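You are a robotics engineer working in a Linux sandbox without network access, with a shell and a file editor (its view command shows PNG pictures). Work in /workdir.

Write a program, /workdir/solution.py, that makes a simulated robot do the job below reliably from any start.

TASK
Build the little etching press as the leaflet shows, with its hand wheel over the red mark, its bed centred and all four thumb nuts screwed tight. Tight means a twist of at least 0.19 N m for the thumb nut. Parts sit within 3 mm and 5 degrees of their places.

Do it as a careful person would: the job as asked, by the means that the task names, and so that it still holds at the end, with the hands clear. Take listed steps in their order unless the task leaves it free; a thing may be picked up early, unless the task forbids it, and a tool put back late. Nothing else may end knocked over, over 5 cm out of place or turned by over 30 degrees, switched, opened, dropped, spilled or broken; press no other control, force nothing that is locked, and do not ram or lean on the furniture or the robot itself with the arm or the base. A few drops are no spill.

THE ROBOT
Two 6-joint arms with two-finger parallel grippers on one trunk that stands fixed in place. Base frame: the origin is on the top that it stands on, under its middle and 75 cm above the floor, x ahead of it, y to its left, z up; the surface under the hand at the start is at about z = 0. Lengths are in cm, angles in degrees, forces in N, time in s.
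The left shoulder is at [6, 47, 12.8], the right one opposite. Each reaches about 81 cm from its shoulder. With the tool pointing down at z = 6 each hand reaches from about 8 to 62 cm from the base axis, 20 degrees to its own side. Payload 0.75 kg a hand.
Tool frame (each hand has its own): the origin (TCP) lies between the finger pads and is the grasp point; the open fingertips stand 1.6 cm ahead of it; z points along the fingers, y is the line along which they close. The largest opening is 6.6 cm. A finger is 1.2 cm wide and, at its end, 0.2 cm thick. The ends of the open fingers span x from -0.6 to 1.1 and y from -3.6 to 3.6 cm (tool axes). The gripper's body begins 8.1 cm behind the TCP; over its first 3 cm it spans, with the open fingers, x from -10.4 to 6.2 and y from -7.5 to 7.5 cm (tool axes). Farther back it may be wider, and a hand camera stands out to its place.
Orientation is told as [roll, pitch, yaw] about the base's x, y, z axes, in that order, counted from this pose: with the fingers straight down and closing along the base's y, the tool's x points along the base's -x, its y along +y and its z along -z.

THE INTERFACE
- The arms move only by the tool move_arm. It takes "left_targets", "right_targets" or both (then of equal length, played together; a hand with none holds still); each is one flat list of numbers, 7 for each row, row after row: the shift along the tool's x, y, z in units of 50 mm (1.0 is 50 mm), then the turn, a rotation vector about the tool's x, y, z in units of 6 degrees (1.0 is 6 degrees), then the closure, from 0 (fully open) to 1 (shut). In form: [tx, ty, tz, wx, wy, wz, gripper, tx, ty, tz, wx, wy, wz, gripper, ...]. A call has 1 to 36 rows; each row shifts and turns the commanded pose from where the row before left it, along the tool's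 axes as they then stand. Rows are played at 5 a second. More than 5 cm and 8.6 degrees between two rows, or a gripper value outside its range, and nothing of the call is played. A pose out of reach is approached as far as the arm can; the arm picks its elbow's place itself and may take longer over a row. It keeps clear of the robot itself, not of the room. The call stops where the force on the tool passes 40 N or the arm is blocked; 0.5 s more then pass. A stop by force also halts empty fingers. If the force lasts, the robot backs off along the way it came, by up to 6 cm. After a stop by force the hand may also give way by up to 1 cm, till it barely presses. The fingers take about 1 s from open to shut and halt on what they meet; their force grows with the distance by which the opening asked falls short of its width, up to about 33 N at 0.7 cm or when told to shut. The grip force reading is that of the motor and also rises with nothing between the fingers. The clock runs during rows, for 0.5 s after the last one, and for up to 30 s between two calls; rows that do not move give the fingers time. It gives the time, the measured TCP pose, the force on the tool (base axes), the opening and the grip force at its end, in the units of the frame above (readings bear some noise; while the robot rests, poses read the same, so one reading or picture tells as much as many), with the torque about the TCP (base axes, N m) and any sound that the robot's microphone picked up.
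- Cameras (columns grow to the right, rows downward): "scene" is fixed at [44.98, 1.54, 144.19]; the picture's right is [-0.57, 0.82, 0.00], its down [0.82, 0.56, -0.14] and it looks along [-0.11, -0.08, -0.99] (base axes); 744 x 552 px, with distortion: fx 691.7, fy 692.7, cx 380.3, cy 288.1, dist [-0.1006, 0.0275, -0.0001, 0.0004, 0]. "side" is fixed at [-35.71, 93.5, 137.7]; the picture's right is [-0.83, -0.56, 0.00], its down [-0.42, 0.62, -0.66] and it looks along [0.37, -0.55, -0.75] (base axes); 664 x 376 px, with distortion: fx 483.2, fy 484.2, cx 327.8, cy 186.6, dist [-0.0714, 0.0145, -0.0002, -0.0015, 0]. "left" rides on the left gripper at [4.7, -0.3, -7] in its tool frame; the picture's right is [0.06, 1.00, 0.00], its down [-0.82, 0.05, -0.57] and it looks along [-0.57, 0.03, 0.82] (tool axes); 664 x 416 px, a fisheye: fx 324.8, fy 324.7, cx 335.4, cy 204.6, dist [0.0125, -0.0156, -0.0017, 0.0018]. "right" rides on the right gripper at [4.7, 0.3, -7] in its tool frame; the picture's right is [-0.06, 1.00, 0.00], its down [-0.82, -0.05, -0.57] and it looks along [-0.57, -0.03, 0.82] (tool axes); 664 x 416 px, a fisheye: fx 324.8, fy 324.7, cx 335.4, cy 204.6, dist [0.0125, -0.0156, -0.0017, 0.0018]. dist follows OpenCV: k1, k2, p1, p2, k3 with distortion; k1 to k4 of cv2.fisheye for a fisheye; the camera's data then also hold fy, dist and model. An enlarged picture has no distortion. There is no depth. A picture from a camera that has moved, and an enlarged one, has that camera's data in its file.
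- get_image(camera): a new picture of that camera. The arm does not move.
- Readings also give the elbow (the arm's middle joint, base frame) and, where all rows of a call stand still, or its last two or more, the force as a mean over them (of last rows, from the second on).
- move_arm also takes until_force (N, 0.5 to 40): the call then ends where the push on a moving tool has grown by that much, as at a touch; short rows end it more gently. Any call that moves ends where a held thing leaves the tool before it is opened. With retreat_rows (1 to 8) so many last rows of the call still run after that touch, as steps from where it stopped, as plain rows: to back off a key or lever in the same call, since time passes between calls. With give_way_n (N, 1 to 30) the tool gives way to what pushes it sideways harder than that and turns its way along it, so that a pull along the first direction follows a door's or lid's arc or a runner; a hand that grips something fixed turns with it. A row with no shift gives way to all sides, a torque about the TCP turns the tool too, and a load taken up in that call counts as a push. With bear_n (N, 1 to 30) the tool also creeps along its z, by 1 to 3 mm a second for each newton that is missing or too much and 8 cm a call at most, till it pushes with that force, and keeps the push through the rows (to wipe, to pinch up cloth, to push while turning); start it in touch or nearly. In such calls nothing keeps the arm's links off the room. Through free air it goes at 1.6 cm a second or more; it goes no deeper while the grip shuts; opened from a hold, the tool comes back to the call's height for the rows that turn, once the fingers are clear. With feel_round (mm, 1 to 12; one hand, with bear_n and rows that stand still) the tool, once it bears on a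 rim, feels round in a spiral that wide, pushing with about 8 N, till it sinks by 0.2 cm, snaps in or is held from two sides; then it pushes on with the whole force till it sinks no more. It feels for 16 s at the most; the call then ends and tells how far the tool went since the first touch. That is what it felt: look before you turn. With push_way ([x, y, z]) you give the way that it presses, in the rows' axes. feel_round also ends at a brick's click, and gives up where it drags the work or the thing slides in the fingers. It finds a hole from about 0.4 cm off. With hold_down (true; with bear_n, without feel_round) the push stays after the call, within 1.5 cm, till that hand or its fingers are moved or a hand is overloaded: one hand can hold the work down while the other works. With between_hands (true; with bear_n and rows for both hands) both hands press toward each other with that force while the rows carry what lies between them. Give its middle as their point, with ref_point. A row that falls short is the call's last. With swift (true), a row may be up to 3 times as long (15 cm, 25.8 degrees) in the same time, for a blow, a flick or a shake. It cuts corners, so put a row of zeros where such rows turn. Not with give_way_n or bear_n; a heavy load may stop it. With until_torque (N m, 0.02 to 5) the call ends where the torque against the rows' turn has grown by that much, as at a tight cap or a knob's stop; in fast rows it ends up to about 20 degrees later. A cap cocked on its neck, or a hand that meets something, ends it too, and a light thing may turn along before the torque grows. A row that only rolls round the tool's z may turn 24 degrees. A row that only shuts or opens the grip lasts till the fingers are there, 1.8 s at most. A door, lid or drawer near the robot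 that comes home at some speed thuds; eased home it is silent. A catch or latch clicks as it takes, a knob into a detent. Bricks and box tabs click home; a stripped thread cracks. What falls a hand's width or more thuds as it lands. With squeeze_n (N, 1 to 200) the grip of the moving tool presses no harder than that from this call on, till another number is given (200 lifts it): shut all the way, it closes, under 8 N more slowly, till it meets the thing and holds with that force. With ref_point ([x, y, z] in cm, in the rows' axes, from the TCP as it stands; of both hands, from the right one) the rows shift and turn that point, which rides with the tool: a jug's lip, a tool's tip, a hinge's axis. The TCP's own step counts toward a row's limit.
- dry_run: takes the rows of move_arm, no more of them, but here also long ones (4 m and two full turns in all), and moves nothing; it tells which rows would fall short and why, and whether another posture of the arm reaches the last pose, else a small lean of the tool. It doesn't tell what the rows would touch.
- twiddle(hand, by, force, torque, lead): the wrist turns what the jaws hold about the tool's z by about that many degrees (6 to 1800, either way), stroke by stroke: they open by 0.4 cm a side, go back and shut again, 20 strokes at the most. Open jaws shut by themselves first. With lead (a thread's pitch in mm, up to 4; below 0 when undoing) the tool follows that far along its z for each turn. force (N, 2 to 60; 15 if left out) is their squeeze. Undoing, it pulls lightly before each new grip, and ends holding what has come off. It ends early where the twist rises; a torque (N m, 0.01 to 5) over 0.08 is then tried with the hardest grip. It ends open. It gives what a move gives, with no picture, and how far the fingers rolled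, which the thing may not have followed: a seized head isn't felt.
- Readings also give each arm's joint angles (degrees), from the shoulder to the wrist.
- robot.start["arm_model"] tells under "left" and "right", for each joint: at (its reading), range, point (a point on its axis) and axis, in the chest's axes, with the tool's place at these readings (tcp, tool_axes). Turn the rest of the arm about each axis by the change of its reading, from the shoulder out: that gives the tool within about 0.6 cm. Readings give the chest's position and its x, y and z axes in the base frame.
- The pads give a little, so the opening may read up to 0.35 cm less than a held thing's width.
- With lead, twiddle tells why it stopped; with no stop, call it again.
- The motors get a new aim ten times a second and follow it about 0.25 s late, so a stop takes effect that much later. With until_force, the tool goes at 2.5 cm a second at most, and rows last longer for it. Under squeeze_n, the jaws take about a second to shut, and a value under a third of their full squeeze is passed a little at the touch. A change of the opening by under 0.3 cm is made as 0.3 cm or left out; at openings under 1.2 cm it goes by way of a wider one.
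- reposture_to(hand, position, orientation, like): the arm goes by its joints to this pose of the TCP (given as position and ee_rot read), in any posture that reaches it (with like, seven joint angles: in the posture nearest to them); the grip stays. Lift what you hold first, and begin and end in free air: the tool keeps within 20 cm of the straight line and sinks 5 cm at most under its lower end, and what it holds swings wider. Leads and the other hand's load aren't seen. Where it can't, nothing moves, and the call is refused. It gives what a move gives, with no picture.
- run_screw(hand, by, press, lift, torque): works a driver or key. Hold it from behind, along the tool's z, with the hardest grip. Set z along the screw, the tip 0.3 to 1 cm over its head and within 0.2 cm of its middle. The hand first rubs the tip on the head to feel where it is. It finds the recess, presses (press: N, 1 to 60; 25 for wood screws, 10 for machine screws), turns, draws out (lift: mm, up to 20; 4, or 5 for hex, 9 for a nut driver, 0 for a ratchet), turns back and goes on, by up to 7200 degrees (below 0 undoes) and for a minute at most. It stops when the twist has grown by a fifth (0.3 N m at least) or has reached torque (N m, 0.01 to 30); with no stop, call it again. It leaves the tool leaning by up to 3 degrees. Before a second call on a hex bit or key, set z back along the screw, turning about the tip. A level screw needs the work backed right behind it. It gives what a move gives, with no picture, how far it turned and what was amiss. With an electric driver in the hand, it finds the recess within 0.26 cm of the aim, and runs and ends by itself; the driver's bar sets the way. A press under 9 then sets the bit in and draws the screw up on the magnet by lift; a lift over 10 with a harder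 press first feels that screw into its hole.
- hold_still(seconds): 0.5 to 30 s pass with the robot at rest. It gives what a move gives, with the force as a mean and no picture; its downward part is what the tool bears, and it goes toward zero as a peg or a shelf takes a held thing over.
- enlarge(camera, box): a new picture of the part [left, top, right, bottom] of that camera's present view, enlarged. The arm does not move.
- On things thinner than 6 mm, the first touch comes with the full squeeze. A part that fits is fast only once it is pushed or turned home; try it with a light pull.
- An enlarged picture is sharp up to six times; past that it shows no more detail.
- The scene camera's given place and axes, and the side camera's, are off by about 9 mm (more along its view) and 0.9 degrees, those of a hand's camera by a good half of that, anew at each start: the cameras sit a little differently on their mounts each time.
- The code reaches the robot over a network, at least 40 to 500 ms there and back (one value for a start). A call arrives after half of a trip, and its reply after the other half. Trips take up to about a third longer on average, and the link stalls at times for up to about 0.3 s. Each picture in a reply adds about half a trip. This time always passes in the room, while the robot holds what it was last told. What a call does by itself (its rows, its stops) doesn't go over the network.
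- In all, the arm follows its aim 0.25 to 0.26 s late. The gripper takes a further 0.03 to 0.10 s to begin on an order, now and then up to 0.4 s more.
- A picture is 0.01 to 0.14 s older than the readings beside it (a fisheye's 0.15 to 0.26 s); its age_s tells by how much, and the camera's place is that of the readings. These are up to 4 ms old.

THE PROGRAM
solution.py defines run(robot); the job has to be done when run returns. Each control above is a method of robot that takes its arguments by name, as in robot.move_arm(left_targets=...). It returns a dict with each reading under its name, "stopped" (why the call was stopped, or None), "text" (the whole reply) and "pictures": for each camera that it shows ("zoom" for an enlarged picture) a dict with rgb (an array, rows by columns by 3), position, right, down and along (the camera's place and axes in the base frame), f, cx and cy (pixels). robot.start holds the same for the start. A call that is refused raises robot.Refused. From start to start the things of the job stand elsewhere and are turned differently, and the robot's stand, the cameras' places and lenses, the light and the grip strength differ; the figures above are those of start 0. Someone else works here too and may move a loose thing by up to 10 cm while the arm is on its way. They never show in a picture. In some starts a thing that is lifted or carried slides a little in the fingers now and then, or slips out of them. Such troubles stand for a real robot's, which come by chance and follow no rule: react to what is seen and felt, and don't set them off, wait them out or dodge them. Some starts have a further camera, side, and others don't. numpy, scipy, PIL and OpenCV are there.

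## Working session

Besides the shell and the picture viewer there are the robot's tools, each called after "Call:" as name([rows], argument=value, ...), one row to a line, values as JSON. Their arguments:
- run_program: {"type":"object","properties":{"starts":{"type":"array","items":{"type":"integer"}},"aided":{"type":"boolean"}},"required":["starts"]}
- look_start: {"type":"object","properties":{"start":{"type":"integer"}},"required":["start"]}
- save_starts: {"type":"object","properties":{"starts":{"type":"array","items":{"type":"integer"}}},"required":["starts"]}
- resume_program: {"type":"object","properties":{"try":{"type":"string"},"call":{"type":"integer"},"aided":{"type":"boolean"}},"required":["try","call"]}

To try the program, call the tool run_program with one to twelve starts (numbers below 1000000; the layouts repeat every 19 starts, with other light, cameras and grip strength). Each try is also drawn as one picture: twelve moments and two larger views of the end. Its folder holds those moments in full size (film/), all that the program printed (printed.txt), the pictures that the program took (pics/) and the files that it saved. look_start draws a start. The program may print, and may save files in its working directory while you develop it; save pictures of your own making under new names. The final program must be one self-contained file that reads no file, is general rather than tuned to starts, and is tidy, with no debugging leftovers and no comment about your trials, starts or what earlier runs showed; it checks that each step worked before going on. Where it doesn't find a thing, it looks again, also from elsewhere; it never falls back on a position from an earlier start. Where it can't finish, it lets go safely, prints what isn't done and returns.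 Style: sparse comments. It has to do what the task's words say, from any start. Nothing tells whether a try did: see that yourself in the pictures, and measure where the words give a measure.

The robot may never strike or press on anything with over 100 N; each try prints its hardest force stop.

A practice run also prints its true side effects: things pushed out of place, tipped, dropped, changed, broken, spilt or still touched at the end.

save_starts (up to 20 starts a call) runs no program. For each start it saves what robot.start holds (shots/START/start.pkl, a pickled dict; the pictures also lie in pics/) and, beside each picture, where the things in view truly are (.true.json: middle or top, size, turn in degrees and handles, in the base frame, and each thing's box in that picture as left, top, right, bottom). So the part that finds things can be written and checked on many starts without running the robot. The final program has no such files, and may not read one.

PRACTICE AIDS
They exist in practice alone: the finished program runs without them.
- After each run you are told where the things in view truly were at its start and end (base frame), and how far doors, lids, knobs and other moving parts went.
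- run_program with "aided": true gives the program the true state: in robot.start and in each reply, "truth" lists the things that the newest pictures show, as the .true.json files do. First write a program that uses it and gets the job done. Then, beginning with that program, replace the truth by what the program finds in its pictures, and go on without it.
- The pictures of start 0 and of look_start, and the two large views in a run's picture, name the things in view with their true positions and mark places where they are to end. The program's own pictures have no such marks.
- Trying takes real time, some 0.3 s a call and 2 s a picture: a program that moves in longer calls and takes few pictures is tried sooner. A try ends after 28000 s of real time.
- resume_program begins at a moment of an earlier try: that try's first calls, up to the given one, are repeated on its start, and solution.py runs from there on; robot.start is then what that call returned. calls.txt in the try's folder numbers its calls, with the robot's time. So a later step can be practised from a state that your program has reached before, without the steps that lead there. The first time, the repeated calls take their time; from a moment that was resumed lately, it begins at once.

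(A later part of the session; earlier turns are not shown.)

View /tmp/m.jpg

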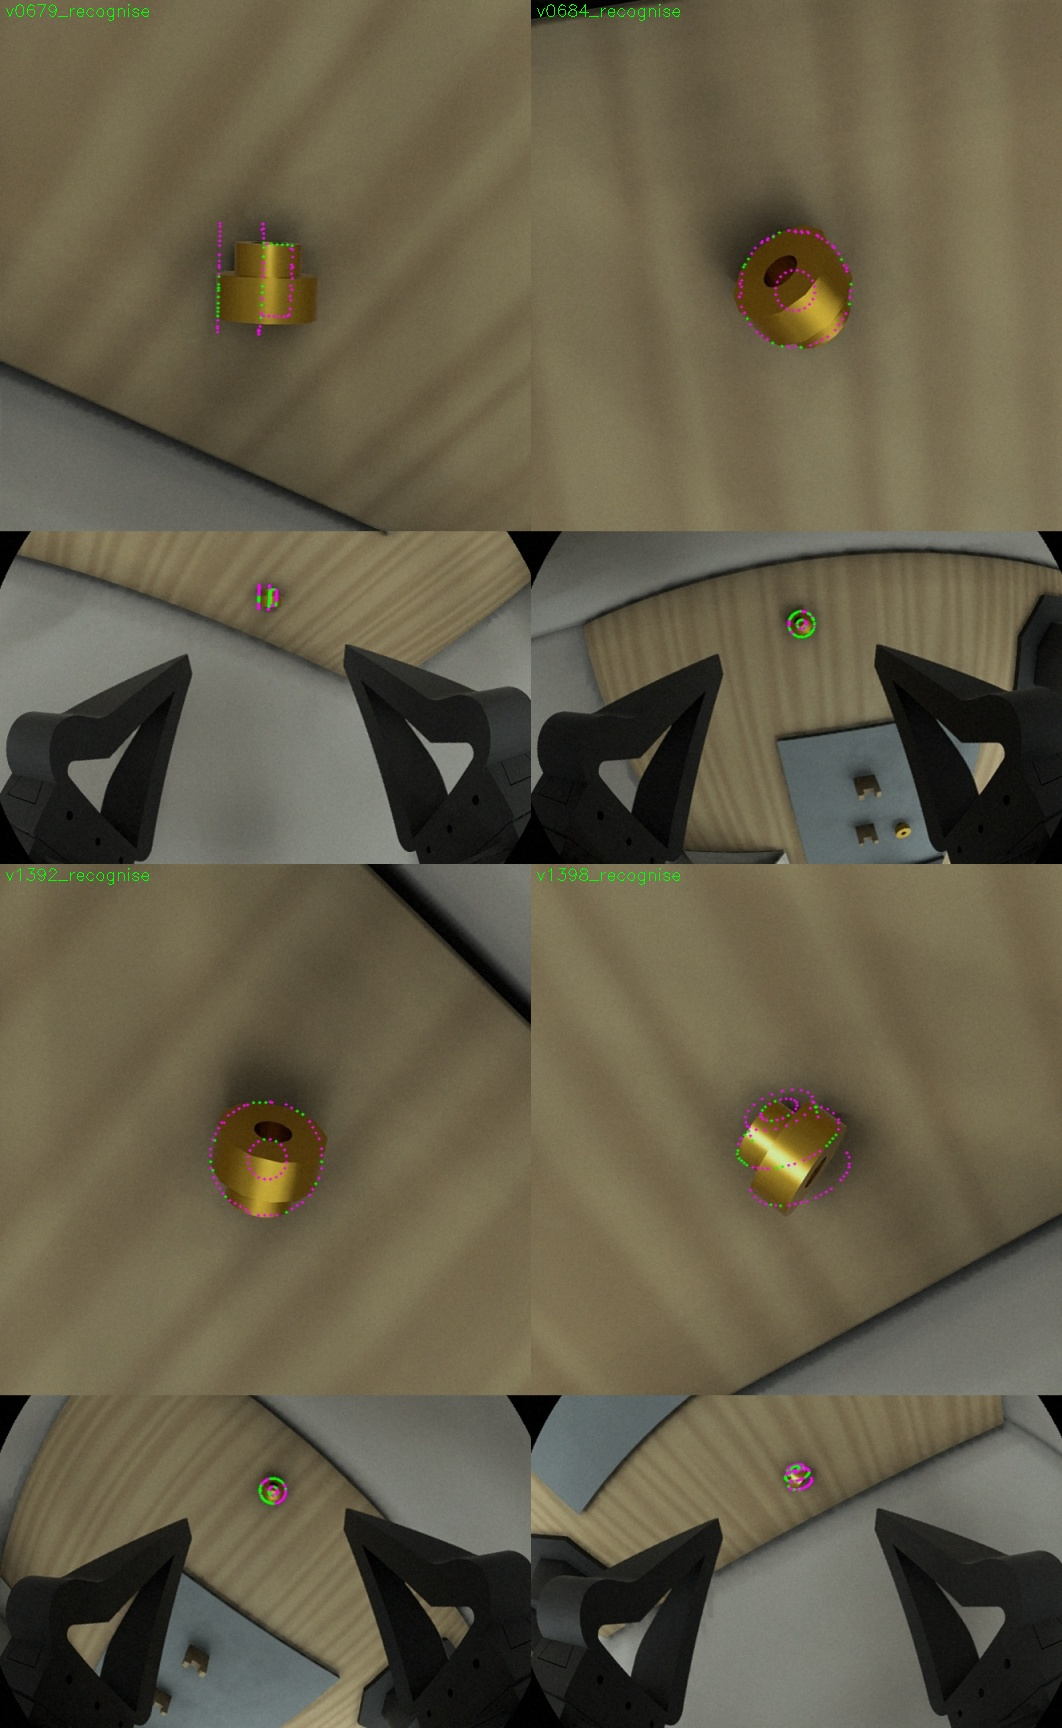

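```bash
cd /workdir; sed -n 1,218p src/20_shapes.py
```

```text
# ---------------------------------------------------------------- the kit and the gripper

COLOURS = ("steel", "teal", "red", "gold", "cream", "dark", "wood")
MAT, PLATE = 0.8, 2.0    # heights over the table
POST_TOP, NUT_SEAT = 10.38, 9.25
TIP, OPEN = 1.6, 6.6
PAD = 0.35    # the middle of the pads along the tool's x


def base_shape():
    s = Shape(0.4)
    s.box((-9.93, -7.43, -1.2), (9.93, 7.43, -0.03))
    x, y, r = 9.78, 7.28, 0.19
    s.lines([(x, y, -r), (-x, y, -r), (-x, -y, -r), (x, -y, -r), (x, y, -r)], "dark", r=r, spacing=0.6)
    for a, b in itertools.product((-1, 1), repeat=2):
        foot = np.array([3 * a, 5 * b, 0])
        s.drum(foot, foot + Z * (POST_TOP - 0.1), 0.393)
        s.line(foot + Z * 0.3, foot + Z * (POST_TOP - 0.2), "steel", 0.393)
        s.ring(foot + Z * POST_TOP, Z, 0.3, "steel", 12)
        x, top, floor = 7.5 * a, 4.02, 2.72
        s.box((x - 1.2, 3 * b, 0), (x + 1.2, 3.8 * b, floor))
        for k in (-1, 1):
            s.box((x + 0.335 * k, 3 * b, 0), (x + 1.2 * k, 3.8 * b, top))
            s.line((x + 1.2 * k, 3 * b, top), (x + 1.2 * k, 3.8 * b, top), "dark")
            for y in (3 * b, 3.8 * b):
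                s.lines([(x + 1.2 * k, y, 0), (x + 1.2 * k, y, top), (x + 0.535 * k, y, top)], "dark")
                s.lines([(x, y, floor), (x + 0.335 * k, y, floor), (x + 0.335 * k, y, top - 0.2)], "dark")
    for colour, x0, x1, y0, y1 in (("red", -2.015, 2.015, -7.305, -6.275), ("gold", -9.7, -8.285, -2.505, 2.505)):
        s.lines([(x, y, 0.02) for x, y in ((x0, y0), (x1, y0), (x1, y1), (x0, y1), (x0, y0))], colour, spacing=0.2)
    return s


def notch_shape():
    """A bearing block with no edges but the two across its top."""
    s = Shape()
    s.solid(corners((-4.2, -0.9, -1.5), (4.2, 0.9, 0.2)), "teal")
    for a in (-1, 1):
        s.solid(corners((0.65 * a, -0.9, -1.5), (4.2 * a, 0.9, 1.5)), "teal")
        s.line((0.66 * a, -0.88, 1.35), (0.66 * a, 0.88, 1.35), "teal")
    return s


def block_shape():
    s = notch_shape()
    for a in (-1, 1):
        for z in (-1.485, 1.485):
            s.line((4.185 * a, -0.88, z), (4.185 * a, 0.88, z), "teal")
            s.ring((3 * a, 0, z), Z, 0.49, "teal")
        for y in (-0.885, 0.885):
            s.lines([(0, y, -1.485), (4.185 * a, y, -1.485), (4.185 * a, y, 1.485), (0.85 * a, y, 1.485)], "teal")
            s.line((0.65 * a, y, 0.5), (0.65 * a, y, 1.3), "teal")
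            s.line((0, y, 0.2), (0.35 * a, y, 0.2), "teal")
    return s


def bar_shape():
    s = Shape()
    s.box((-4.2, -0.9, -0.5), (4.2, 0.9, 0.5), "cream")
    for a, b in itertools.product((-1, 1), repeat=2):
        s.ring((3 * a, 0, 0.5 * b), Z, 0.48, "cream")
    return s


def bed_shape():
    s = Shape(0.4)
    s.box((-10, -2.9, -0.6), (10, 2.9, 0.6), "cream")
    return s


def sleeve_shape():
    s = Shape(0.15)
    s.drum(-0.7 * Z, 0.7 * Z, 0.8, "steel", n=28)
    for z in (-0.7, 0.7):
        s.ring(z * Z, Z, 0.45, "steel")
    return s


def nut_shape():
    s = Shape(0.15, spin=10)
    s.solid(np.r_[circle(-0.15 * Z, Z, 1.25, 12)[0], circle(0.85 * Z, Z, 1.25, 12)[0]], "gold")
    s.drum(-0.85 * Z, -0.15 * Z, 0.8, "gold", ends=(0,))
    for rim, hole in ((-0.15, -0.85), (0.85, 0.85)):
        s.lines(circle(rim * Z, Z, 1.25, 12)[0][np.arange(13) % 12], "gold")
        s.ring(hole * Z, Z, 0.43, "gold")
    return s


def wheel_shape():
    s, r, rim = Shape(), 2.8, 0.25
    s.solid(np.concatenate([circle(-y * Y, Y, r - inset, 12)[0] for y, inset in ((7.9, 0.18), (8.08, 0), (9.02, 0), (9.2, 0.18))]), "red")
    s.line(-8.15 * Y, -8.95 * Y, "red", r)
    for y, face in ((8.15, 7.9), (8.95, 9.2)):
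        s.ring(-face * Y, Y, 2.2, "red", 30)
        for side in (rim, -rim):
            s.add(*circle(-y * Y, Y, r - rim, 36), side, "red")
    return s


def roller_shape(r, half, axle, end, colour, wheel=False):
    s = Shape()
    s.drum(-half * Y, half * Y, r, colour, 0.2)
    s.drum(half * Y, end * Y, axle, "steel", ends=(1,), n=12)
    s.drum(-half * Y, -(7.9 if wheel else end) * Y, axle, "steel", ends=() if wheel else (1,), n=12)
    return s.include(wheel_shape()) if wheel else s


def cradle_shape(gap, y, height):
    s = Shape(0.14)
    for a, b in itertools.product((-1, 1), repeat=2):
        y0, y1 = (y - 0.4) * b, (y + 0.4) * b
        s.solid(corners((gap * a, y0, -height), (1.4 * a, y1, 0.3)), "wood")
        s.lines([((gap + 0.2) * a, y0, 0.3), (1.4 * a, y0, 0.3), (1.4 * a, y1, 0.3), ((gap + 0.2) * a, y1, 0.3)], "wood")
    return s


@functools.lru_cache(None)
def finger_shape(opening):
    s = Shape()
    sections = ((TIP, -0.2, 0.9, 0, 0.2), (-4, -2, 2.2, 0.45, 2.4), (-5, -2.4, 2.8, 0.5, 2.5), (-7.7, -2, 2.4, 0.4, 2.6))
    for k in (-1, 1):
        s.solid(np.array([(x, k * (opening / 2 + y), z) for z, x0, x1, y0, y1 in sections for x in (x0, x1) for y in (y0, y1)]))
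    return s


@functools.lru_cache(None)
def hand_shape(opening):
    s = Shape().include(finger_shape(opening))
    s.box((-2.1, -7.6, -10.4), (2.5, 7.6, -7.6))
    s.box((4, -1.3, -9.3), (6.4, 1.3, -6.7))
    s.box((-10.6, -2.4, -15.3), (-3, 2.4, -10))
    s.box((-3.4, -3.4, -23), (3.4, 3.4, -9.3))
    return s


def grasps_of(grips):
    """The tool's poses in a part's frame, each with its width. A grip gives the closing axis, the width, the place and the fingertips' depth."""
    found = []
    for (axis, width, point, depth), lean, flip in itertools.product(grips, range(0, 360, 9), (1, -1)):
        z = rot(axis * lean) @ (X if axis[2] else Z)
        x = np.cross(flip * axis, z)
        found.append((frame(point + z * (depth - TIP) - x * PAD, np.c_[x, flip * axis, z]), width))
    return found


class Kind:
    """A sort of part: how it can lie, which turns leave it the same, and how the fingers can take it, at need near an end."""

    def __init__(self, name, count, shape, rests, turns, grips=(), ends=(), cradle=None):
        self.name, self.count, self.shape, self.cradle = name, count, shape, cradle
        self.small = norm(shape.hull).max() < 2
        self.cradled = cradle and Kind(name, count, Shape().include(shape).include(cradle), [O], turns)
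        self.rests = [rot(v) for v in rests]
        self.turns = np.array([frame(R=R) for R in turns])
        self.grasps, self.ends = grasps_of(grips), grasps_of(ends)

    def lying(self, rest, x, y, floor, yaw):
        return frame((x, y, floor - (self.shape.hull @ rest[2]).min()), rot(Z * yaw) @ rest)

    def yaws(self, rest, step):
        """The turns on the table that give different poses."""
        same = [heading(R[:, 0]) % 360 for R in rest @ self.turns[:, :3, :3] @ rest.T if R[2, 2] > 0.999]
        return np.arange(0, min([a for a in same if a > 1] + [360]) - 1, step)


O = np.zeros(3)
HALF = [rot(Z * a) for a in (0, 180)]
ROUND = [rot(Z * a) for a in range(0, 360, 15)]
BASE = Kind("base", 1, base_shape(), [O], HALF[:1])
MARK = Kind("red mark", 1, Shape().box((-2, -0.5, 0), (2, 0.5, 0.1), "red"), [O], HALF)
BLOCK = Kind("bearing block", 4, block_shape(), [O, 90 * X, 90 * Y], HALF,
             [(Y, 1.8, O, 0.8), (Z, 3.0, 1.75 * X, 0.6), (Z, 3.0, -1.75 * X, 0.6)], [(Y, 1.8, 2.8 * X, 0.6), (Z, 3.0, 3.3 * X, 0.4)])
BAR = Kind("bridge bar", 2, bar_shape(), [O, 90 * X, 90 * Y], HALF + [R @ rot(180 * X) for R in HALF],
           [(Y, 1.8, O, 0.38), (Y, 1.8, 1.6 * X, 0.38), (Y, 1.8, -1.6 * X, 0.38), (Z, 1.0, O, 0.6)], [(Y, 1.8, 3.3 * X, 0.38), (Z, 1.0, 2 * X, 0.6)])
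BED = Kind("bed", 1, bed_shape(), [O], HALF, [(Y, 5.8, O, 0.3)], [(Y, 5.8, 3.5 * X, 0.3)])
SLEEVE = Kind("sleeve", 4, sleeve_shape(), [O, 90 * Y], ROUND + [R @ rot(180 * Y) for R in ROUND], [(Y, 1.55, O, 0.55)], [(Y, 1.55, O, 0.25)])
NUT = Kind("thumb nut", 4, nut_shape(), [O, 90 * Y, 180 * Y], ROUND, [(Y, 2.4, 0.3 * Z, 0.8)])
LOWER = Kind("lower roller", 1, roller_shape(1.5, 4, 0.6, 6, "steel"), [O], HALF,
             [(X, 3.0, O, 0.7)], [(X, 3.0, y * Y, 0.45) for y in (1.5, 3)], cradle_shape(0.65, 5, 1.8))
THIN = Kind("thin roller", 2, roller_shape(0.79, 2.85, 0.3, 3.87, "gold"), [O], HALF,
            [(X, 1.6, O, 0.55)], [(X, 1.6, y * Y, 0.45) for y in (1.2, 2.3)], cradle_shape(0.35, 3.4, 1.2))
TOP = Kind("top roller", 1, roller_shape(1.5, 4, 0.6, 6, "steel", True), [-6 * X], HALF[:1],
           [(X, 3.0, -Y, 0.8)], [(X, 3.0, y * Y, 0.5) for y in (-3.2, 1.5)], cradle_shape(0.65, 5, 3.1))
NOTCH = notch_shape()
KINDS = (TOP, BED, BLOCK, BAR, THIN, NUT, LOWER, SLEEVE)


class Thing:
    """A part, where it was last seen."""

    def __init__(self, kind, T, cradled=False):
        self.kind, self.shape, self.T, self.cradled = kind, kind.shape, T, cradled
        self.seated, self.misses = False, 0


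class Seat:
    """A part's place in the base's frame, and how far above it the part first meets the press.

    A seated part is usually within play of that place; one that is seen within slack of it (shifts and turns) can be nowhere else."""

    def __init__(self, kind, x, y, z, entry=None, play=0.05, slack=(0.24, 0.24, 0.24, 3.5, 3.5, 3.5)):
        self.kind, self.T, self.threaded, self.play, self.slack = kind, frame((x, y, z)), entry is None, play, slack
        self.thing, self.tight = None, False
        over_posts = POST_TOP - z - kind.shape.hull[:, 2].min()
        self.entry, self.lift = over_posts if entry is None else entry, over_posts + 1.4


def leaflet():
    posts, in_slots = list(itertools.product((-3, 3), (-5, 5))), (0.3, 0.8, 0.8, 7, 180, 3)
    return [*(Seat(BLOCK, 0, y, 1.5) for y in (-5, 5)),
            Seat(LOWER, 0, 0, 2.3, 2.2, 0.03, in_slots),
            *(Seat(THIN, x, 0, 3.0, 1.8, slack=in_slots) for x in (-7.5, 7.5)),
            *(Seat(SLEEVE, x, y, 3.7, slack=(0.3, 0.3, 0.45, 8, 8, 180)) for x, y in posts),
            Seat(BED, 0, 0, 4.4, 0.25, (0.3, 0.06, 0.05), (1.0, 0.3, 0.22, 2.5, 1.5, 2)),
            *(Seat(BLOCK, 0, y, 5.9) for y in (-5, 5)),
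            Seat(TOP, 0, 0, 6.7, 2.2, 0.03, in_slots),
            *(Seat(BAR, 0, y, 7.9) for y in (-5, 5)),
            *(Seat(NUT, x, y, NUT_SEAT + 0.8, play=(0.05, 0.05, 0.2), slack=(0.24, 0.24, 0.5, 6, 6, 180)) for x, y in posts)]
```

```bash
cd /workdir; cat src/50_plan.py; cat dev/trace.py
```

```text
# ---------------------------------------------------------------- free space

CRUISE = 14.5    # the hand and its load travel above this height


class Space:
    """What the arms have to keep clear of."""

    def __init__(self, arms):
        self.arms, self.things, self.B = arms, [], None
        self.outer, self.far = 59.5, 52.0
        self.table, self.inland = np.ones((2, *Chart.SIZE), bool)    # inland: not at the table's edge or the leaflet's
        self.mat, self.heights = np.zeros((2, *Chart.SIZE))
        stand = Shape().drum(O, 40 * Z, 5.0)
        for arm in arms:
            stand.drum(arm.shoulder * [1, 1, 0], arm.shoulder * [1, 1, 0] + 17 * Z, 7.8)
        self.stand, self.vacant = [(stand, frame())], []

    def placed(self, skip=()):
        base = [] if self.B is None else [(BASE.shape, self.B)]
        return base + [(thing.shape, thing.T) for thing in self.things if thing not in skip]

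    def cradles(self):
        return self.vacant + [(thing.kind.cradle, thing.T) for thing in self.things if thing.cradled]

    def missing(self, kind):
        return kind.count - sum(thing.kind is kind for thing in self.things)

    def wants(self, thing):
        return self.missing(thing.kind) and all(norm((other.T - thing.T)[:3, 3]) > 1.2 for other in self.things)

    def add(self, thing):
        self.things.append(thing)
        reach = apply(thing.T, thing.shape.hull)
        self.far, self.outer = max(self.far, reach[:, 0].max() + 2), max(self.outer, np.abs(reach[:, 1]).max() + 4.5)

    def take(self, thing):
        self.things.remove(thing)
        self.vacant += [(thing.kind.cradle, thing.T)] * thing.cradled
        thing.cradled = False

    def on_base(self, thing):
        return (np.abs((inv(self.B) @ thing.T)[:2, 3]) < [10, 7.5]).all()

    def press(self):
        """The base with the parts that are in their seats."""
        shape = Shape().include(BASE.shape)
        for thing in self.things:
            if thing.seated:
                shape.include(thing.shape, inv(self.B) @ thing.T)
        return shape

    def rebase(self, T):
        """Sets the base flat at T, with what is on it."""
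        B = frame((*T[:2, 3], PLATE), rot(Z * heading(T[:3, 0])))
        for thing in filter(self.on_base, self.things):
            thing.T = B @ inv(self.B) @ thing.T
        self.B, self.heights = B, np.where(Chart.apart([(BASE.shape, B)]) == 0, PLATE, MAT * self.mat)

    def height(self, shape, poses):
        hull = shape.hull @ poses[..., :3, :3].swapaxes(-1, -2) + poses[..., None, :3, 3]
        return (hull[..., 2] - self.heights[Chart.cell(hull)]).min(-1)

    def room(self, arm, Q):
        """How much room the joint limits, the elbow, the forearm and the arm's foot leave; below 0 where there is none."""
        Q = np.atleast_2d(Q)
        lo = np.maximum(arm.limits[0] + 3, [-180, -180, 17, -110, 18, -180])
        hi = np.minimum(arm.limits[1] - 3, [180, 180, 155, 110, 180, 180])
        waist, upper, fore = np.radians([Q[:, 0], Q[:, 1], Q[:, 1] + Q[:, 2]])
        out, up = arm.lengths[0] * np.cos(upper), arm.shoulder[2] - arm.lengths[0] * np.sin(upper)
        room = np.where(out < 0, self.outer - 7.5 - arm.side * (arm.shoulder[1] + out * np.sin(waist)), 9)
        posts = [] if self.B is None else [(apply(self.B, (x, y, POST_TOP)), 0.4) for x in (-3, 3) for y in (-5, 5)]
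        for top, r in [(99 * Z, 5.0)] + posts:
            x, y, _ = top - arm.shoulder
            along, aside = x * np.cos(waist) + y * np.sin(waist) - out, y * np.cos(waist) - x * np.sin(waist)
            run = np.clip(along / np.maximum(np.cos(fore), 0.05), 0, arm.lengths[1])
            room = np.minimum(room, np.maximum(np.hypot(along - run * np.cos(fore), aside) - r, up - run * np.sin(fore) - top[2]) - 4)
        T = forward(np.nan_to_num(Q), arm.lengths)
        sideways, outward = np.einsum("nij,ni->jn", T[:, :2, 1:3], unit(T[:, :2, 3]))
        low = T[:, 2, 3] + arm.shoulder[2]
        more = np.interp(outward, (-0.7, -0.55, -0.3, 0.2), (-0.5, 0, 0.6, 8)) * np.interp(low, (4, 8), (1, 0.3))
        needed = 11.3 + 5 * np.abs(sideways) + more
        room = np.minimum(room, np.maximum(2 * (norm(T[:, :2, 3]) - needed), low - 11))
        return np.nan_to_num(np.minimum(np.minimum(Q - lo, hi - Q).min(1) / 3, room), nan=-9)

    def clearance(self, shape, poses, skip=(), cap=1.5):
        """How far a shape at each of the poses stays from the things and from the edges of the work place."""
        poses = np.reshape(poses, (-1, 4, 4))
        points = np.concatenate([apply(T, other.skin) for other, T in self.stand + self.cradles() + self.placed(skip)])
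        hull = shape.hull @ poses[:, :3, :3].transpose(0, 2, 1) + poses[:, None, :3, 3]
        points = points[((points > hull.min((0, 1)) - cap) & (points < hull.max((0, 1)) + cap)).all(1)]
        slope = (self.far + 0.7 * hull[..., 2] - hull[..., 0]) * 0.8
        clear = np.minimum(slope, self.outer - np.abs(hull[..., 1])).min(1).clip(max=cap)
        for i, T in enumerate(poses):
            near = points[((points > hull[i].min(0) - cap) & (points < hull[i].max(0) + cap)).all(1)]
            if len(near) and clear[i] > 0:
                clear[i] = min(clear[i], shape.distance(apply(inv(T), near), cap).min())
        return clear

    def spots(self, count=5):
        """Free places on the table that both arms reach."""
        P = np.array([(x, y, 0.0) for x in np.arange(8, 40, 2) for y in np.arange(-24, 25, 3)])
        points = np.concatenate([apply(T, shape.skin) for shape, T in self.stand + self.cradles() + self.placed()])
        points = points[points[:, 2] < 5][:, :2]
        ring = Chart.cell(P[:, None] + circle(O, Z, 3.5, 12)[0])
        worth = np.array([min(norm(points - p[:2]).min(), 9) for p in P])
        worth -= 0.3 * np.max([norm(P - arm.shoulder) for arm in self.arms], 0)
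        worth -= 99 * ((np.ptp(self.heights[ring], axis=1) > 0) | ~self.table[ring].all(1))
        found = []
        for _ in range(count):
            found.append(P[worth.argmax()] + Z * self.heights[Chart.cell(P[worth.argmax()])])
            worth -= 20 * (norm(P - found[-1]) < 4.5)
        return found

    def route(self, arm, shape, goal):
        """A path of joint angles to goal that goes up and over everything, or None."""
        a, b, _ = arm.lengths

        def polar(q):
            upper, fore = np.radians([q[1], q[1] + q[2]])
            return np.r_[q[0], a * np.cos(upper) + b * np.cos(fore), -a * np.sin(upper) - b * np.sin(fore), q[3], q[1] + q[2] + q[4], q[5]]

        def joints(P):
            elbow = np.arccos(np.clip((P[:, 1] ** 2 + P[:, 2] ** 2 - a * a - b * b) / (2 * a * b), -1, 1))
            shoulder = np.degrees(-np.arctan2(P[:, 2], P[:, 1]) - np.arctan2(b * np.sin(elbow), a + b * np.cos(elbow)))
            return np.c_[P[:, 0], shoulder, np.degrees(elbow), P[:, 3], P[:, 4] - shoulder - np.degrees(elbow), P[:, 5]]

        def lowest(P):
            T = arm.body.poses(joints(P))
            return (T[:, 2, :3] @ shape.hull.T).min(1) + T[:, 2, 3]

        def raised(p, height, near=29):
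            h = p[2] + max(height - lowest(p[None])[0], 0)
            p = np.r_[p[0], np.clip(p[1], near, np.sqrt((a + b - 1.2) ** 2 - h * h)), h, p[3:]]
            p[4] -= max(0, joints(p[None])[0, 4] - arm.limits[1, 4] + 6)
            return p

        def stray(p, by):
            return p + max(by, 0) * RNG.normal(size=6) * [12, 5, 0, 15, 15, 40]

        def spare(Q):
            poses = arm.body.poses(Q)
            return np.minimum(self.clearance(shape, poses), self.height(shape, poses))

        def path(*points):
            steps = [3 + int(norm(d * [0.6, 0.8, 0.8, 0.3, 0.3, 0.15])) for d in np.diff(points, axis=0)]
            return joints(np.concatenate([np.linspace(p, n, count)[1:] for p, n, count in zip(points, points[1:], steps)]))

        def free(Q, *ends):
            ends = joints(np.array(ends))
            return self.room(arm, Q).min() > self.room(arm, ends).min(initial=0) - 0.5 and spare(Q).min() >= spare(ends).min(initial=1) - 0.15

        def exits(p):
            for i in range(70):
                end = raised(stray(p, (i - 3) / 30), CRUISE + 3 * (i // 2 % 2), max(29 - i // 4, 22))
                way = [p, np.r_[p[:2], p[2] + i % 2 * (end[2] - p[2]) / 2, p[3:]], end]
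                if free(path(*way), p):
                    yield way

        first, last = polar(arm.q), polar(goal)
        near = norm(arm.body.poses(goal)[0, :3, 3] - arm.pose[:3, 3]) < 8
        if (near or lowest(np.linspace(first, last, 9)).min() > CRUISE) and free(path(first, last), first, last):
            return path(first, last)
        for i, out, back in zip(range(24), itertools.cycle(exits(first)), itertools.cycle(exits(last))):
            middle = [raised(stray((out[-1] + back[-1]) / 2, i / 20), CRUISE + RNG.uniform(0, 6))] * (i > 3)
            if free(path(out[-1], *middle, back[-1]), out[-1], back[-1]):
                return path(*out, *middle, *back[::-1])
        return None


# ---------------------------------------------------------------- grasps

class Move:
    """One visit of a hand to a stop: the part's pose there, the tool's, and the opening to come or leave with."""

    def __init__(self, stop, arm, pose, tool, width, opening, up):
        self.stop, self.arm, self.pose, self.tool = stop, arm, pose, tool
        self.width, self.opening, self.up = width, opening, up
        self.hover = self.above(stop.lift)

    def above(self, height):
        return shifted(self.pose @ self.tool, self.up * height)


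class Stop:
    """A place where a part is taken or left, with a cost for each of its poses there and each hold (arm and grasp)."""

    def __init__(self, plan, T, lift, thing=None, seat=None):
        self.plan, self.space, self.lift, self.thing, self.seat = plan, plan.space, lift, thing, seat
        if thing and thing.kind.small and abs(T[2, 2]) > 0.98:    # near an arm's foot only a grasp square to the arm fits
            out = min((T[:3, 3] - arm.body.foot[:3, 3] for arm in self.space.arms), key=norm)
            T = T @ frame(R=rot(Z * heading(out @ T[:3, :3])))
        self.poses, self.moves = T @ plan.kind.turns, {}
        tools = self.poses[:, None] @ plan.grasps
        self.ups = np.broadcast_to(Z, (*tools.shape[:2], 3))
        if thing and not thing.cradled and not self.space.on_base(thing):
            self.ups = tools[..., :3, 2] / np.minimum(tools[..., 2, 2:3], -0.1)
        elif thing:
            self.ups = unit(Z - tools[..., :3, 1] * tools[..., 2, 1:2])
        hovers = tools.copy()
        hovers[..., :3, 3] += lift * self.ups
        lean = np.degrees(np.arccos(np.clip(-tools[..., 2, 2], -1, 1)))
        screwed = seat is not None and seat.kind is NUT
        ok = (lean < (8 if screwed else 58)) & (np.abs(tools[..., 2, 1]) < 0.25)
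        cost = np.full((len(self.poses), 2, len(plan.grasps)), np.inf)
        for i, arm in enumerate(self.space.arms if ok.any() else ()):
            low, high = arm.body.joints(tools[ok]), arm.body.joints(hovers[ok])
            room = np.minimum(self.space.room(arm, low), self.space.room(arm, high))
            price = (lean[ok] / (18 if seat else 25)) ** 2 + (np.clip(48 - high[:, 2], 0, 99) / 18) ** 2 + np.interp(room, (0, 0.7, 3), (2, 0.7, 0))
            price += (high[:, 5] + 180) / 60 if screwed else 0
            price += 0.4 * ~alike(hovers[ok], arm.pose) * bool(seat or thing)
            price += sum(1.8 * alike(tools[ok], T) + 2.0 * alike(tools[ok], T, 6) for other, T in plan.failures if other is arm)
            cost[:, i][ok] = np.where(room > 0, price, np.inf)
        self.cost = cost.reshape(len(self.poses), -1)

    def move(self, hold):
        """The cheapest way to use a hold here, or None if a look at its way in has just made it dearer."""
        key = self.cost[:, hold].argmin(), hold
        if key not in self.moves:
            self.moves[key], more = self.weigh(*key)
            self.cost[key] += more
            if more > 0.05:
                return None
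        return self.moves[key]

    def weigh(self, k, hold):
        space, plan = self.space, self.plan
        i, g = divmod(hold, len(plan.grasps))
        pose, width = self.poses[k], plan.widths[g]
        T, up = pose @ plan.grasps[g], self.ups[k, g]
        heights = np.r_[0.1, 0.35, 0.6, 0.9, 1.3, np.arange(2, self.lift + 0.5)]
        path = np.array([shifted(T, up * h) for h in heights])
        best = None, np.inf
        for margin in (0.8, 0.45) if self.thing else (0.45,):
            opening = round(min(width + 2 * margin, OPEN), 1)
            clear = space.clearance(hand_shape(opening), path, plan.things if self.seat else [self.thing])
            if self.seat:
                clear = np.minimum.accumulate(clear[::-1])[::-1][:5 if self.seat.threaded else 2]
                prices = np.where(clear > 0.03, 1.2 * heights[:len(clear)] + 6 * np.clip(0.6 - clear, 0, 1) ** 2, np.inf)
                rise, price = heights[prices.argmin()], prices.min()
            else:
                lowest = space.height(plan.kind.shape, pose)
                rise = max(0, 0.12 + np.clip(lowest, -0.3, 0) - space.height(hand_shape(opening), T))
                price = 5 * rise + 4 * np.clip(0.9 - clear.min(), 0, 1) ** 2 + 0.5 * (margin < 0.5 and self.thing is not None)
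                if rise > 0.5 or clear.min() < 0.03:
                    price = np.inf
                if not self.thing and (abs(lowest) > 0.05 or space.clearance(plan.kind.shape, pose)[0] < 1.4):
                    price = np.inf
            if price < best[1]:
                move = Move(self, space.arms[i], pose, plan.grasps[g], width, opening, up)
                move.rise = rise
                best = move, price
        return best


def alike(poses, T, degrees=22):
    trace = np.sum(poses[..., :3, :3] * T[:3, :3], (-1, -2))
    return (norm(poses[..., :3, 3] - T[:3, 3]) < 2.5) & (trace > 1 + 2 * np.cos(np.radians(degrees)))


class Plan:
    """The cheapest chain of grasps that takes a part to its seat, by way of the table to turn it or to change hands."""

    RELAY = 4.0

    def __init__(self, space, seat, things, load, failures, further=()):
        self.space, self.kind, self.things, self.failures = space, seat.kind, things, failures
        self.grasps, self.widths = map(np.array, zip(*self.kind.grasps, *further, *([(load.grasp, load.width)] if load else [])))
        self.held = (space.arms.index(load.arm) + 1) * len(self.grasps) - 1 if load else None
        self.stops = [Stop(self, space.B @ seat.T, seat.lift, seat=seat)]
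        self.sources = [] if load else [Stop(self, thing.T, max(4.0 if further else 5.5, self.lift(thing)), thing) for thing in things]
        self.moves, self.cost = self.search()
        if self.cost > self.RELAY + 1:
            self.stops += self.relays(self.kind.rests)
            self.moves, self.cost = self.search()

    def lift(self, thing):
        return self.space.on_base(thing) * (PLATE + POST_TOP + 1.4 - apply(thing.T, thing.shape.hull)[:, 2].min())

    def relays(self, rests):
        return [Stop(self, self.kind.lying(rest, *spot, yaw), 5.0) for spot in self.space.spots()
                for rest in rests for yaw in self.kind.yaws(rest, 30)]

    def aside(self):
        """The cheapest way to lay the load on the table: flat if that can be done, else as it hangs."""
        for rests in (self.kind.rests, [DOWN @ self.grasps[-1, :3, :3].T]):
            stops = self.relays(rests)
            while np.isfinite(costs := [stop.cost[:, self.held].min() for stop in stops]).any():
                if move := stops[np.argmin(costs)].move(self.held):
                    return move
        raise Stopped("no free place")

    def search(self):
        least = np.array([stop.cost.min(0) for stop in self.stops])
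        while True:
            value = np.r_[0, np.full(len(least) - 1, np.inf)]
            for _ in range(5):
                onward = (least + value[:, None]).min(0)
                value[1:] = self.RELAY + (least[1:] + onward).min(1, initial=np.inf)
            if self.sources:
                totals = np.array([source.cost.min(0) + onward for source in self.sources])
                source, hold = np.unravel_index(totals.argmin(), totals.shape)
                total, moves = totals.min(), [(self.sources[source], hold)]
            else:
                hold, total, moves = self.held, onward[self.held], []
            if total > 60:
                return [], np.inf
            visited = []
            while 0 not in visited and len(visited) < 5:
                visited.append((least[:, hold] + value).argmin())
                moves.append((self.stops[visited[-1]], hold))
                if visited[-1]:
                    hold = (least[visited[-1]] + onward).argmin()
                    moves.append((self.stops[visited[-1]], hold))
            moves = [stop.move(hold) for stop, hold in moves]
            if all(moves):
                return moves, total
            least[visited] = [self.stops[i].cost.min(0) for i in visited]
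import pickle, time, traceback
np.set_printoptions(precision=2, suppress=True, linewidth=220)
class Dev: job = None; depth = 0; fits = []; n = 0; f = None; pics = 0; truth = {}
def log(*a):
    if Dev.f is None: Dev.f = open('log.txt', 'w')
    print(f"{Dev.job.link.last['clock'] if Dev.job else 0:6.0f} c{Dev.n}", ' ' * Dev.depth, *a, file=Dev.f, flush=True)
def pose_s(T): return f"{T[:3, 3]} yaw{heading(T[:3, 0]):.0f} tilt{angle(T[:3, 2], Z):.1f}"
_fit = Fit.__init__
def fit_init(self, *a, **k): _fit(self, *a, **k); Dev.fits.append(self)
Fit.__init__ = fit_init
import resource
LIMIT = 2900
_call = Link.call
def call(self, control, **k):
    if self.last['clock'] > LIMIT: raise SystemError('too long')
    r = _call(self, control, **k); Dev.n += 1
    if r.get('stopped') or any('out of reach' in key for key in r): log('STOP', control, (r.get('stopped') or '')[:150], [(key, str(r[key])[:150]) for key in r if 'reach' in key])
    for t in r.get('truth') or []: Dev.truth.setdefault(t['name'], []).append((Dev.n, t))
    for key in r:
        if 'sound' in key or 'heard' in key: log('SOUND', r[key])
    return r
Link.call = call
def draw(v, fits):
    im = np.ascontiguousarray(v.rgb[..., ::-1]).copy()
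    for f in fits:
        t = Trace(v, f.shape, f.T, f.T[:3, 3], f.others, f.x[-1] * f.SWELL)
        if len(t.uv) > 3:
            for u, o, s in zip(t.uv, *t.measure(3)): cv2.circle(im, tuple((u * 16).round().astype(int)), 20, (0, 255, 0) if s > .4 and abs(o) < 1 else (255, 0, 255), -1, cv2.LINE_AA, 4)
    return im
def pack(v): return dict(png=cv2.imencode('.png', v.rgb)[1], T=v.T, f=v.f, c=v.c, gain=v.gain, dist=v.dist, fisheye=v.fisheye, blind=[(s.hull[:, 1].__abs__().min() * 2, T) for s, T in v.blind[:1]])
def kind_of(shape): return ([k.name for k in KINDS + (BASE,) if k.shape is shape] + [k.name + '+' for k in KINDS if k.cradled and k.cradled.shape is shape] + ['notch' if shape is NOTCH else 'press'])[0]
def report(tag, fits):
    best = {}
    for f in fits:
        if f.shape not in best or f.score > best[f.shape].score: best[f.shape] = f
    for s, f in best.items(): log(f'  fit {kind_of(s)} {f.score:.2f} n{f.count} d{gap(f.T, f.start)} s{f.x[-1] * 4:.0f} all', *[f'{g.score:.2f}' for g in fits if g.shape is s][:14])
    views = max((f.views for f in fits), key=len, default=[])
    if views:
        name = f'v{Dev.n:04d}_{tag}'
        cv2.imwrite(name + '.jpg', np.vstack([draw(v, best.values()) for v in views[:2]]))
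        pickle.dump(dict(views=[pack(v) for v in views], fits=[dict(kind=kind_of(f.shape), T=f.T, start=f.start, score=f.score, others=[(kind_of(s), T) for s, T in f.others if any(k.shape is s for k in KINDS + (BASE,))]) for f in best.values()]), open(name + '.pkl', 'wb'))
def wrap(cls, name, before=None, after=None, fits=False):
    inner = getattr(cls, name)
    def outer(self, *a, **k):
        if before: log(name, before(self, *a, **k))
        n = len(Dev.fits); Dev.depth += 1
        try: r = inner(self, *a, **k)
        except Exception as e: log(name, 'RAISED', repr(e)); raise
        finally: Dev.depth -= 1
        if fits: report(name, Dev.fits[n:]); del Dev.fits[n:]
        if after: log(name, '->', after(self, r, *a, **k))
        return r
    setattr(cls, name, outer)
NAMES = {'bearing block': BLOCK, 'lower press roller': LOWER, 'thin bed roller': THIN, 'spacer sleeve': SLEEVE, 'press bed': BED, 'top press roller': TOP, 'bridge bar': BAR, 'thumb nut': NUT}
def true(job, thing, T=None):
    T = thing.T if T is None else T; base = [(round(c[0] - 32.85) + 27.85, c[1] - 18.5) for k, v in Dev.truth.items() if k.startswith('lower') for c in [v[0][1]['centre']]]
    ts = [t for k, v in Dev.truth.items() if NAMES.get(k) is thing.kind for n, t in v if n > Dev.n - 3]
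    if not ts or not base: return ''
    c = apply(T, (thing.shape.hull.min(0) + thing.shape.hull.max(0)) / 2); off = np.r_[job.space.B[:2, 3] - base[0], 0]
    t = min(ts, key=lambda t: norm(t['centre'] + off - c)); d = t['centre'] + off - c
    return f" TRUE {d.round(1)} t{t.get('tilt')}" if norm(d) < 4 else ''
def mv(m): return f"{m.arm.name} ({m.pose[0, 3]:.1f},{m.pose[1, 3]:.1f},{m.pose[2, 3]:.1f}) l{angle(m.hover[:3, 2], -Z):.0f} e{m.arm.body.joints(m.hover)[0, 2]:.0f} r{m.rise:.2f} o{m.opening}"
_job = Job.__init__
def job_init(self, robot):
    Dev.start = dict(robot.start, pictures={k: dict(v, rgb=np.zeros_like(v['rgb'])[:, :, :1].astype(np.uint8).copy()) for k, v in robot.start['pictures'].items() if k in ('left', 'right')})
    _job(self, robot); Dev.job = self
Job.__init__ = job_init
def save(job):
    sp = job.space; Dev.fits.clear()
    d = dict(last={k: v for k, v in job.link.last.items() if k != 'pictures'}, start=Dev.start, n=Dev.n,
        arms=[dict(x=a.body.x, gain=a.lens.gain, sightings=a.body.sightings, **{k: getattr(a, k) for k in ('closure', 'order', 'aim', 'way', 'bias')}) for a in job.arms],
        out=[a in job.out for a in job.arms], space={k: getattr(sp, k) for k in ('B', 'outer', 'far')}, table=np.packbits(sp.table), heights=np.round(sp.heights * 10).astype(np.uint8),
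        things=[(t.kind.name, t.T, t.seated, t.cradled) for t in sp.things], cradles=[([k.name for k in KINDS if k.cradle is s][0], T) for s, T in sp.vacant], tight=[s.tight for s in job.seats],
        seats=[sp.things.index(s.thing) if s.thing else None for s in job.seats],
        load=job.load and (job.arms.index(job.load.arm), job.load.thing.kind.name, job.load.grasp, job.load.width))
    pickle.dump(d, open(f'ck{Dev.n:04d}.pkl', 'wb'))
def restore(robot, file):
    d = pickle.load(open(file, 'rb')); K = {k.name: k for k in KINDS}
    class Old: start = d['start']
    job = Job(Old); sp = job.space; Dev.start = d['start']; Dev.n = d['n']
    job.link.robot = robot; job.link.last.update(d['last']); job.link.last.update({k: v for k, v in robot.start.items() if k != 'pictures'})
    for a, e in zip(job.arms, d['arms']): a.body.set(e.pop('x')); a.lens.gain = e.pop('gain', a.lens.gain); a.body.sightings = e.pop('sightings'); a.__dict__.update(e)
    job.out = {a for a, o in zip(job.arms, d['out']) if o}; sp.__dict__.update(d['space'])
    sp.table = np.unpackbits(d['table']).reshape(Chart.SIZE) > 0; sp.heights = d['heights'] / 10; sp.mat = sp.heights > 0
    ap = Chart.apart(sp.stand); sp.table |= ap < 4
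    sp.inland = (cv2.erode(np.uint8(sp.table), disc(3)) > 0) & (ap > 1.6) & (Chart.grid[..., 0] > -1)
    for name, T, seated, *c in d['things']: sp.things.append(Thing(K[name], T, *c)); sp.things[-1].seated = seated
    sp.vacant = [(K[n].cradle, T) for n, T in d['cradles']]
    for s, t in zip(job.seats, d.get('tight', [])): s.tight = t
    for s, i in zip(job.seats, d['seats']): s.thing = None if i is None else sp.things[i]
    if d['load']: i, name, g, w = d['load']; job.load = Load(job.arms[i], Thing(K[name], frame()), g, w)
    return job
wrap(Job, 'fill', lambda s, seat: (save(s), f'======== {seat.kind.name} {seat.T[:3, 3]} cpu{time.process_time():.0f} MB{resource.getrusage(0).ru_maxrss >> 10}')[1])
wrap(Job, 'calibrate', None, lambda s, r, arm: f'{arm.name} {len(r)} views gain {arm.lens.gain} x {arm.body.x} B {pose_s(s.space.B)}')
wrap(Job, 'spot_base', None, lambda s, r, v: (Dev.fits.clear(), r and f'{r.score:.2f} n{r.count}')[1])
wrap(Job, 'measure', None, lambda s, r, arm, t, p: f'{t.kind.name} {r[1] - (t.kind is NUT) * NUT_SEAT * Z} yaw {heading(t.T[:3, 0]) % 30:.0f}', True)
wrap(Job, 'tighten', lambda s, seat: (save(s), '-------- tighten')[1])
wrap(Job, 'centre_bed', lambda s, w: (save(s), '-------- bed')[1])
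wrap(Job, 'ease_roller', lambda s: 'EASE')
wrap(Job, 'set_aside', lambda s: 'ASIDE')
wrap(Job, 'finish', lambda s: '')
_build = Job.build
def build(self):
    try: _build(self)
    except Exception: log(traceback.format_exc()); raise
Job.build = build
wrap(Arm, 'roll', None, lambda s, r, by, *a, **k: f'{by:.0f} {r} j6 {s.q[5]:.1f} w {s.read("grip_width")} F {s.read("wrist_force")} {s.read("ft_torque")}')
wrap(Arm, 'anchor', None, lambda s, r, *a: f'{a} F {s.read("wrist_force")} {s.read("ft_torque")}')
wrap(Job, 'survey', None, lambda s, r, *a, **k: len(r))
def strays(job, kind):
    base = [(round(c[0] - 32.85) + 27.85, c[1] - 18.5) for k, v in Dev.truth.items() if k.startswith('lower') for c in [v[0][1]['centre']]]
    if not base: return ''
    off = np.r_[Dev.B0[:2, 3] - base[0], 0]; out = []
    for n, t in sorted([e for k, v in Dev.truth.items() if NAMES.get(k) is kind for e in v if e[0] > Dev.n0], key=lambda e: -e[0]):
        c = t['centre'] + off
        if all(norm(c - p) > .5 for p, _ in out) and all(norm(c - o.T[:3, 3]) > 1.7 for o in job.space.things if o.kind is kind): out.append((c, t.get('tilt')))
    return ' '.join(f'STRAY {c.round(1)} t{t}' for c, t in out)
_note = Job.note
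def note(self, chart, kind, *a):
    if not hasattr(Dev, 'B0'): Dev.B0 = self.space.B
    if hasattr(Dev, 'n0'): save(self); log('note', kind.name, strays(self, kind))
    return _note(self, chart, kind, *a)
Job.note = note
wrap(Job, 'search', lambda s, kind, near=None: setattr(Dev, 'n0', Dev.n) or f'SEARCH {kind.name} {near}', lambda s, r, *a: f'FOUND {r}')
wrap(Job, 'back_off', lambda s, arm: f'BACK {arm.name}')
wrap(Job, 'go'); wrap(Job, 'sides', lambda s, t: 'SIDES'); wrap(Job, 'release', lambda s, m: '')
wrap(Job, 'recognise', None, lambda s, r, arm, t, d=False: f'{r} ' + 'DOUBTFUL ' * d + pose_s(t.T) + true(s, t), True)
wrap(Job, 'inspect', None, lambda s, r: f'{r is not None} held {inv(s.load.grasp)[:3, 3]} w{s.load.arm.read("grip_width")}', True)
wrap(Space, 'rebase', lambda s, T: f'REBASE {pose_s(T)}')
wrap(Job, 'base_seen', None, lambda s, r, arm, v: gap(r @ s.space.B @ frame(10 * Z), s.space.B @ frame(10 * Z)), True)
wrap(Job, 'check_seat', lambda s: setattr(Dev, 'thing', s.fitted) or '', lambda s, r: f'{"SEATED" if Dev.thing.seated else "NOT SEATED"} {(inv(s.space.B) @ Dev.thing.T)[:3, 3] - s.seat.T[:3, 3]}' + true(s, Dev.thing), True)
wrap(Job, 'pick', lambda s, m: mv(m), lambda s, r, m: f'{"ok" if s.load else "MISSED"} w{m.arm.read("grip_width")}')
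wrap(Job, 'put_down', lambda s, m: mv(m))
wrap(Job, 'insert', lambda s, m: mv(m), lambda s, r, m: 'in' if s.fitted else 'BLOCKED')
wrap(Arm, 'lower', None, lambda s, r, *a: 'ok' if r else 'CAUGHT')
wrap(Arm, 'glide', None, lambda s, r, T, *a, **k: f'z{T[2, 3]:.2f} miss {gap(T, s.pose)} F{np.array(s.read("wrist_force"))}')
wrap(Plan, '__init__', None, lambda s, r, *a: f'plan {s.cost:.1f} ' + ' | '.join(mv(m) for m in s.moves))
_find = Chart.find
def find(self, kind, count, area, heights, known, hint=None, fallen=False):
    n = len(Dev.fits); r = _find(self, kind, count, area, heights, known, hint, fallen)
    if hint is None:
        rest = max([f.score for f in Dev.fits[n:] if all(norm(f.T[:2, 3] - g.T[:2, 3]) > 2 for g in r)] + [0])
        log('find', kind.name, 'FALLEN' * fallen, f'next {rest:.2f}', *[f'| {f.worth:.2f} {pose_s(f.T)}' for f in r]); del Dev.fits[n:]
        im = self.rgb[..., ::-1].astype(np.uint8).copy(); im[~area] //= 3
        for m, c in ((heights > 0, (255, 0, 0)), (self.apart(list(known) + [(kind.shape, f.T) for f in r]) == 0, (0, 0, 255))): cv2.drawContours(im, cv2.findContours(m.astype(np.uint8), cv2.RETR_LIST, cv2.CHAIN_APPROX_NONE)[0], -1, c, 1)
        cv2.imwrite(f'chart{Dev.n:04d}.jpg', im[::-1, ::-1])
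    return r
Chart.find = find
_run = run
RESUME = None
def resumed(robot):
    job = restore(robot, RESUME)
    try:
        for seat in job.seats:
            job.seat = seat
            if not seat.thing: job.fill(seat); fresh = True
            else: fresh = False
            if seat.kind is NUT and not seat.tight: job.tighten(seat)
            if seat.kind is BED and fresh: job.centre_bed(.12)
        job.centre_bed(.2)
    except (Unfinished, Stopped) as e: log('UNFINISHED', e); print('UNFINISHED', e)
    job.finish()
def run(robot):
    try: (resumed if RESUME else _run)(robot)
    except Exception: log(traceback.format_exc()); print('CRASH', traceback.format_exc()[-600:])
    log('END', time.process_time())
```

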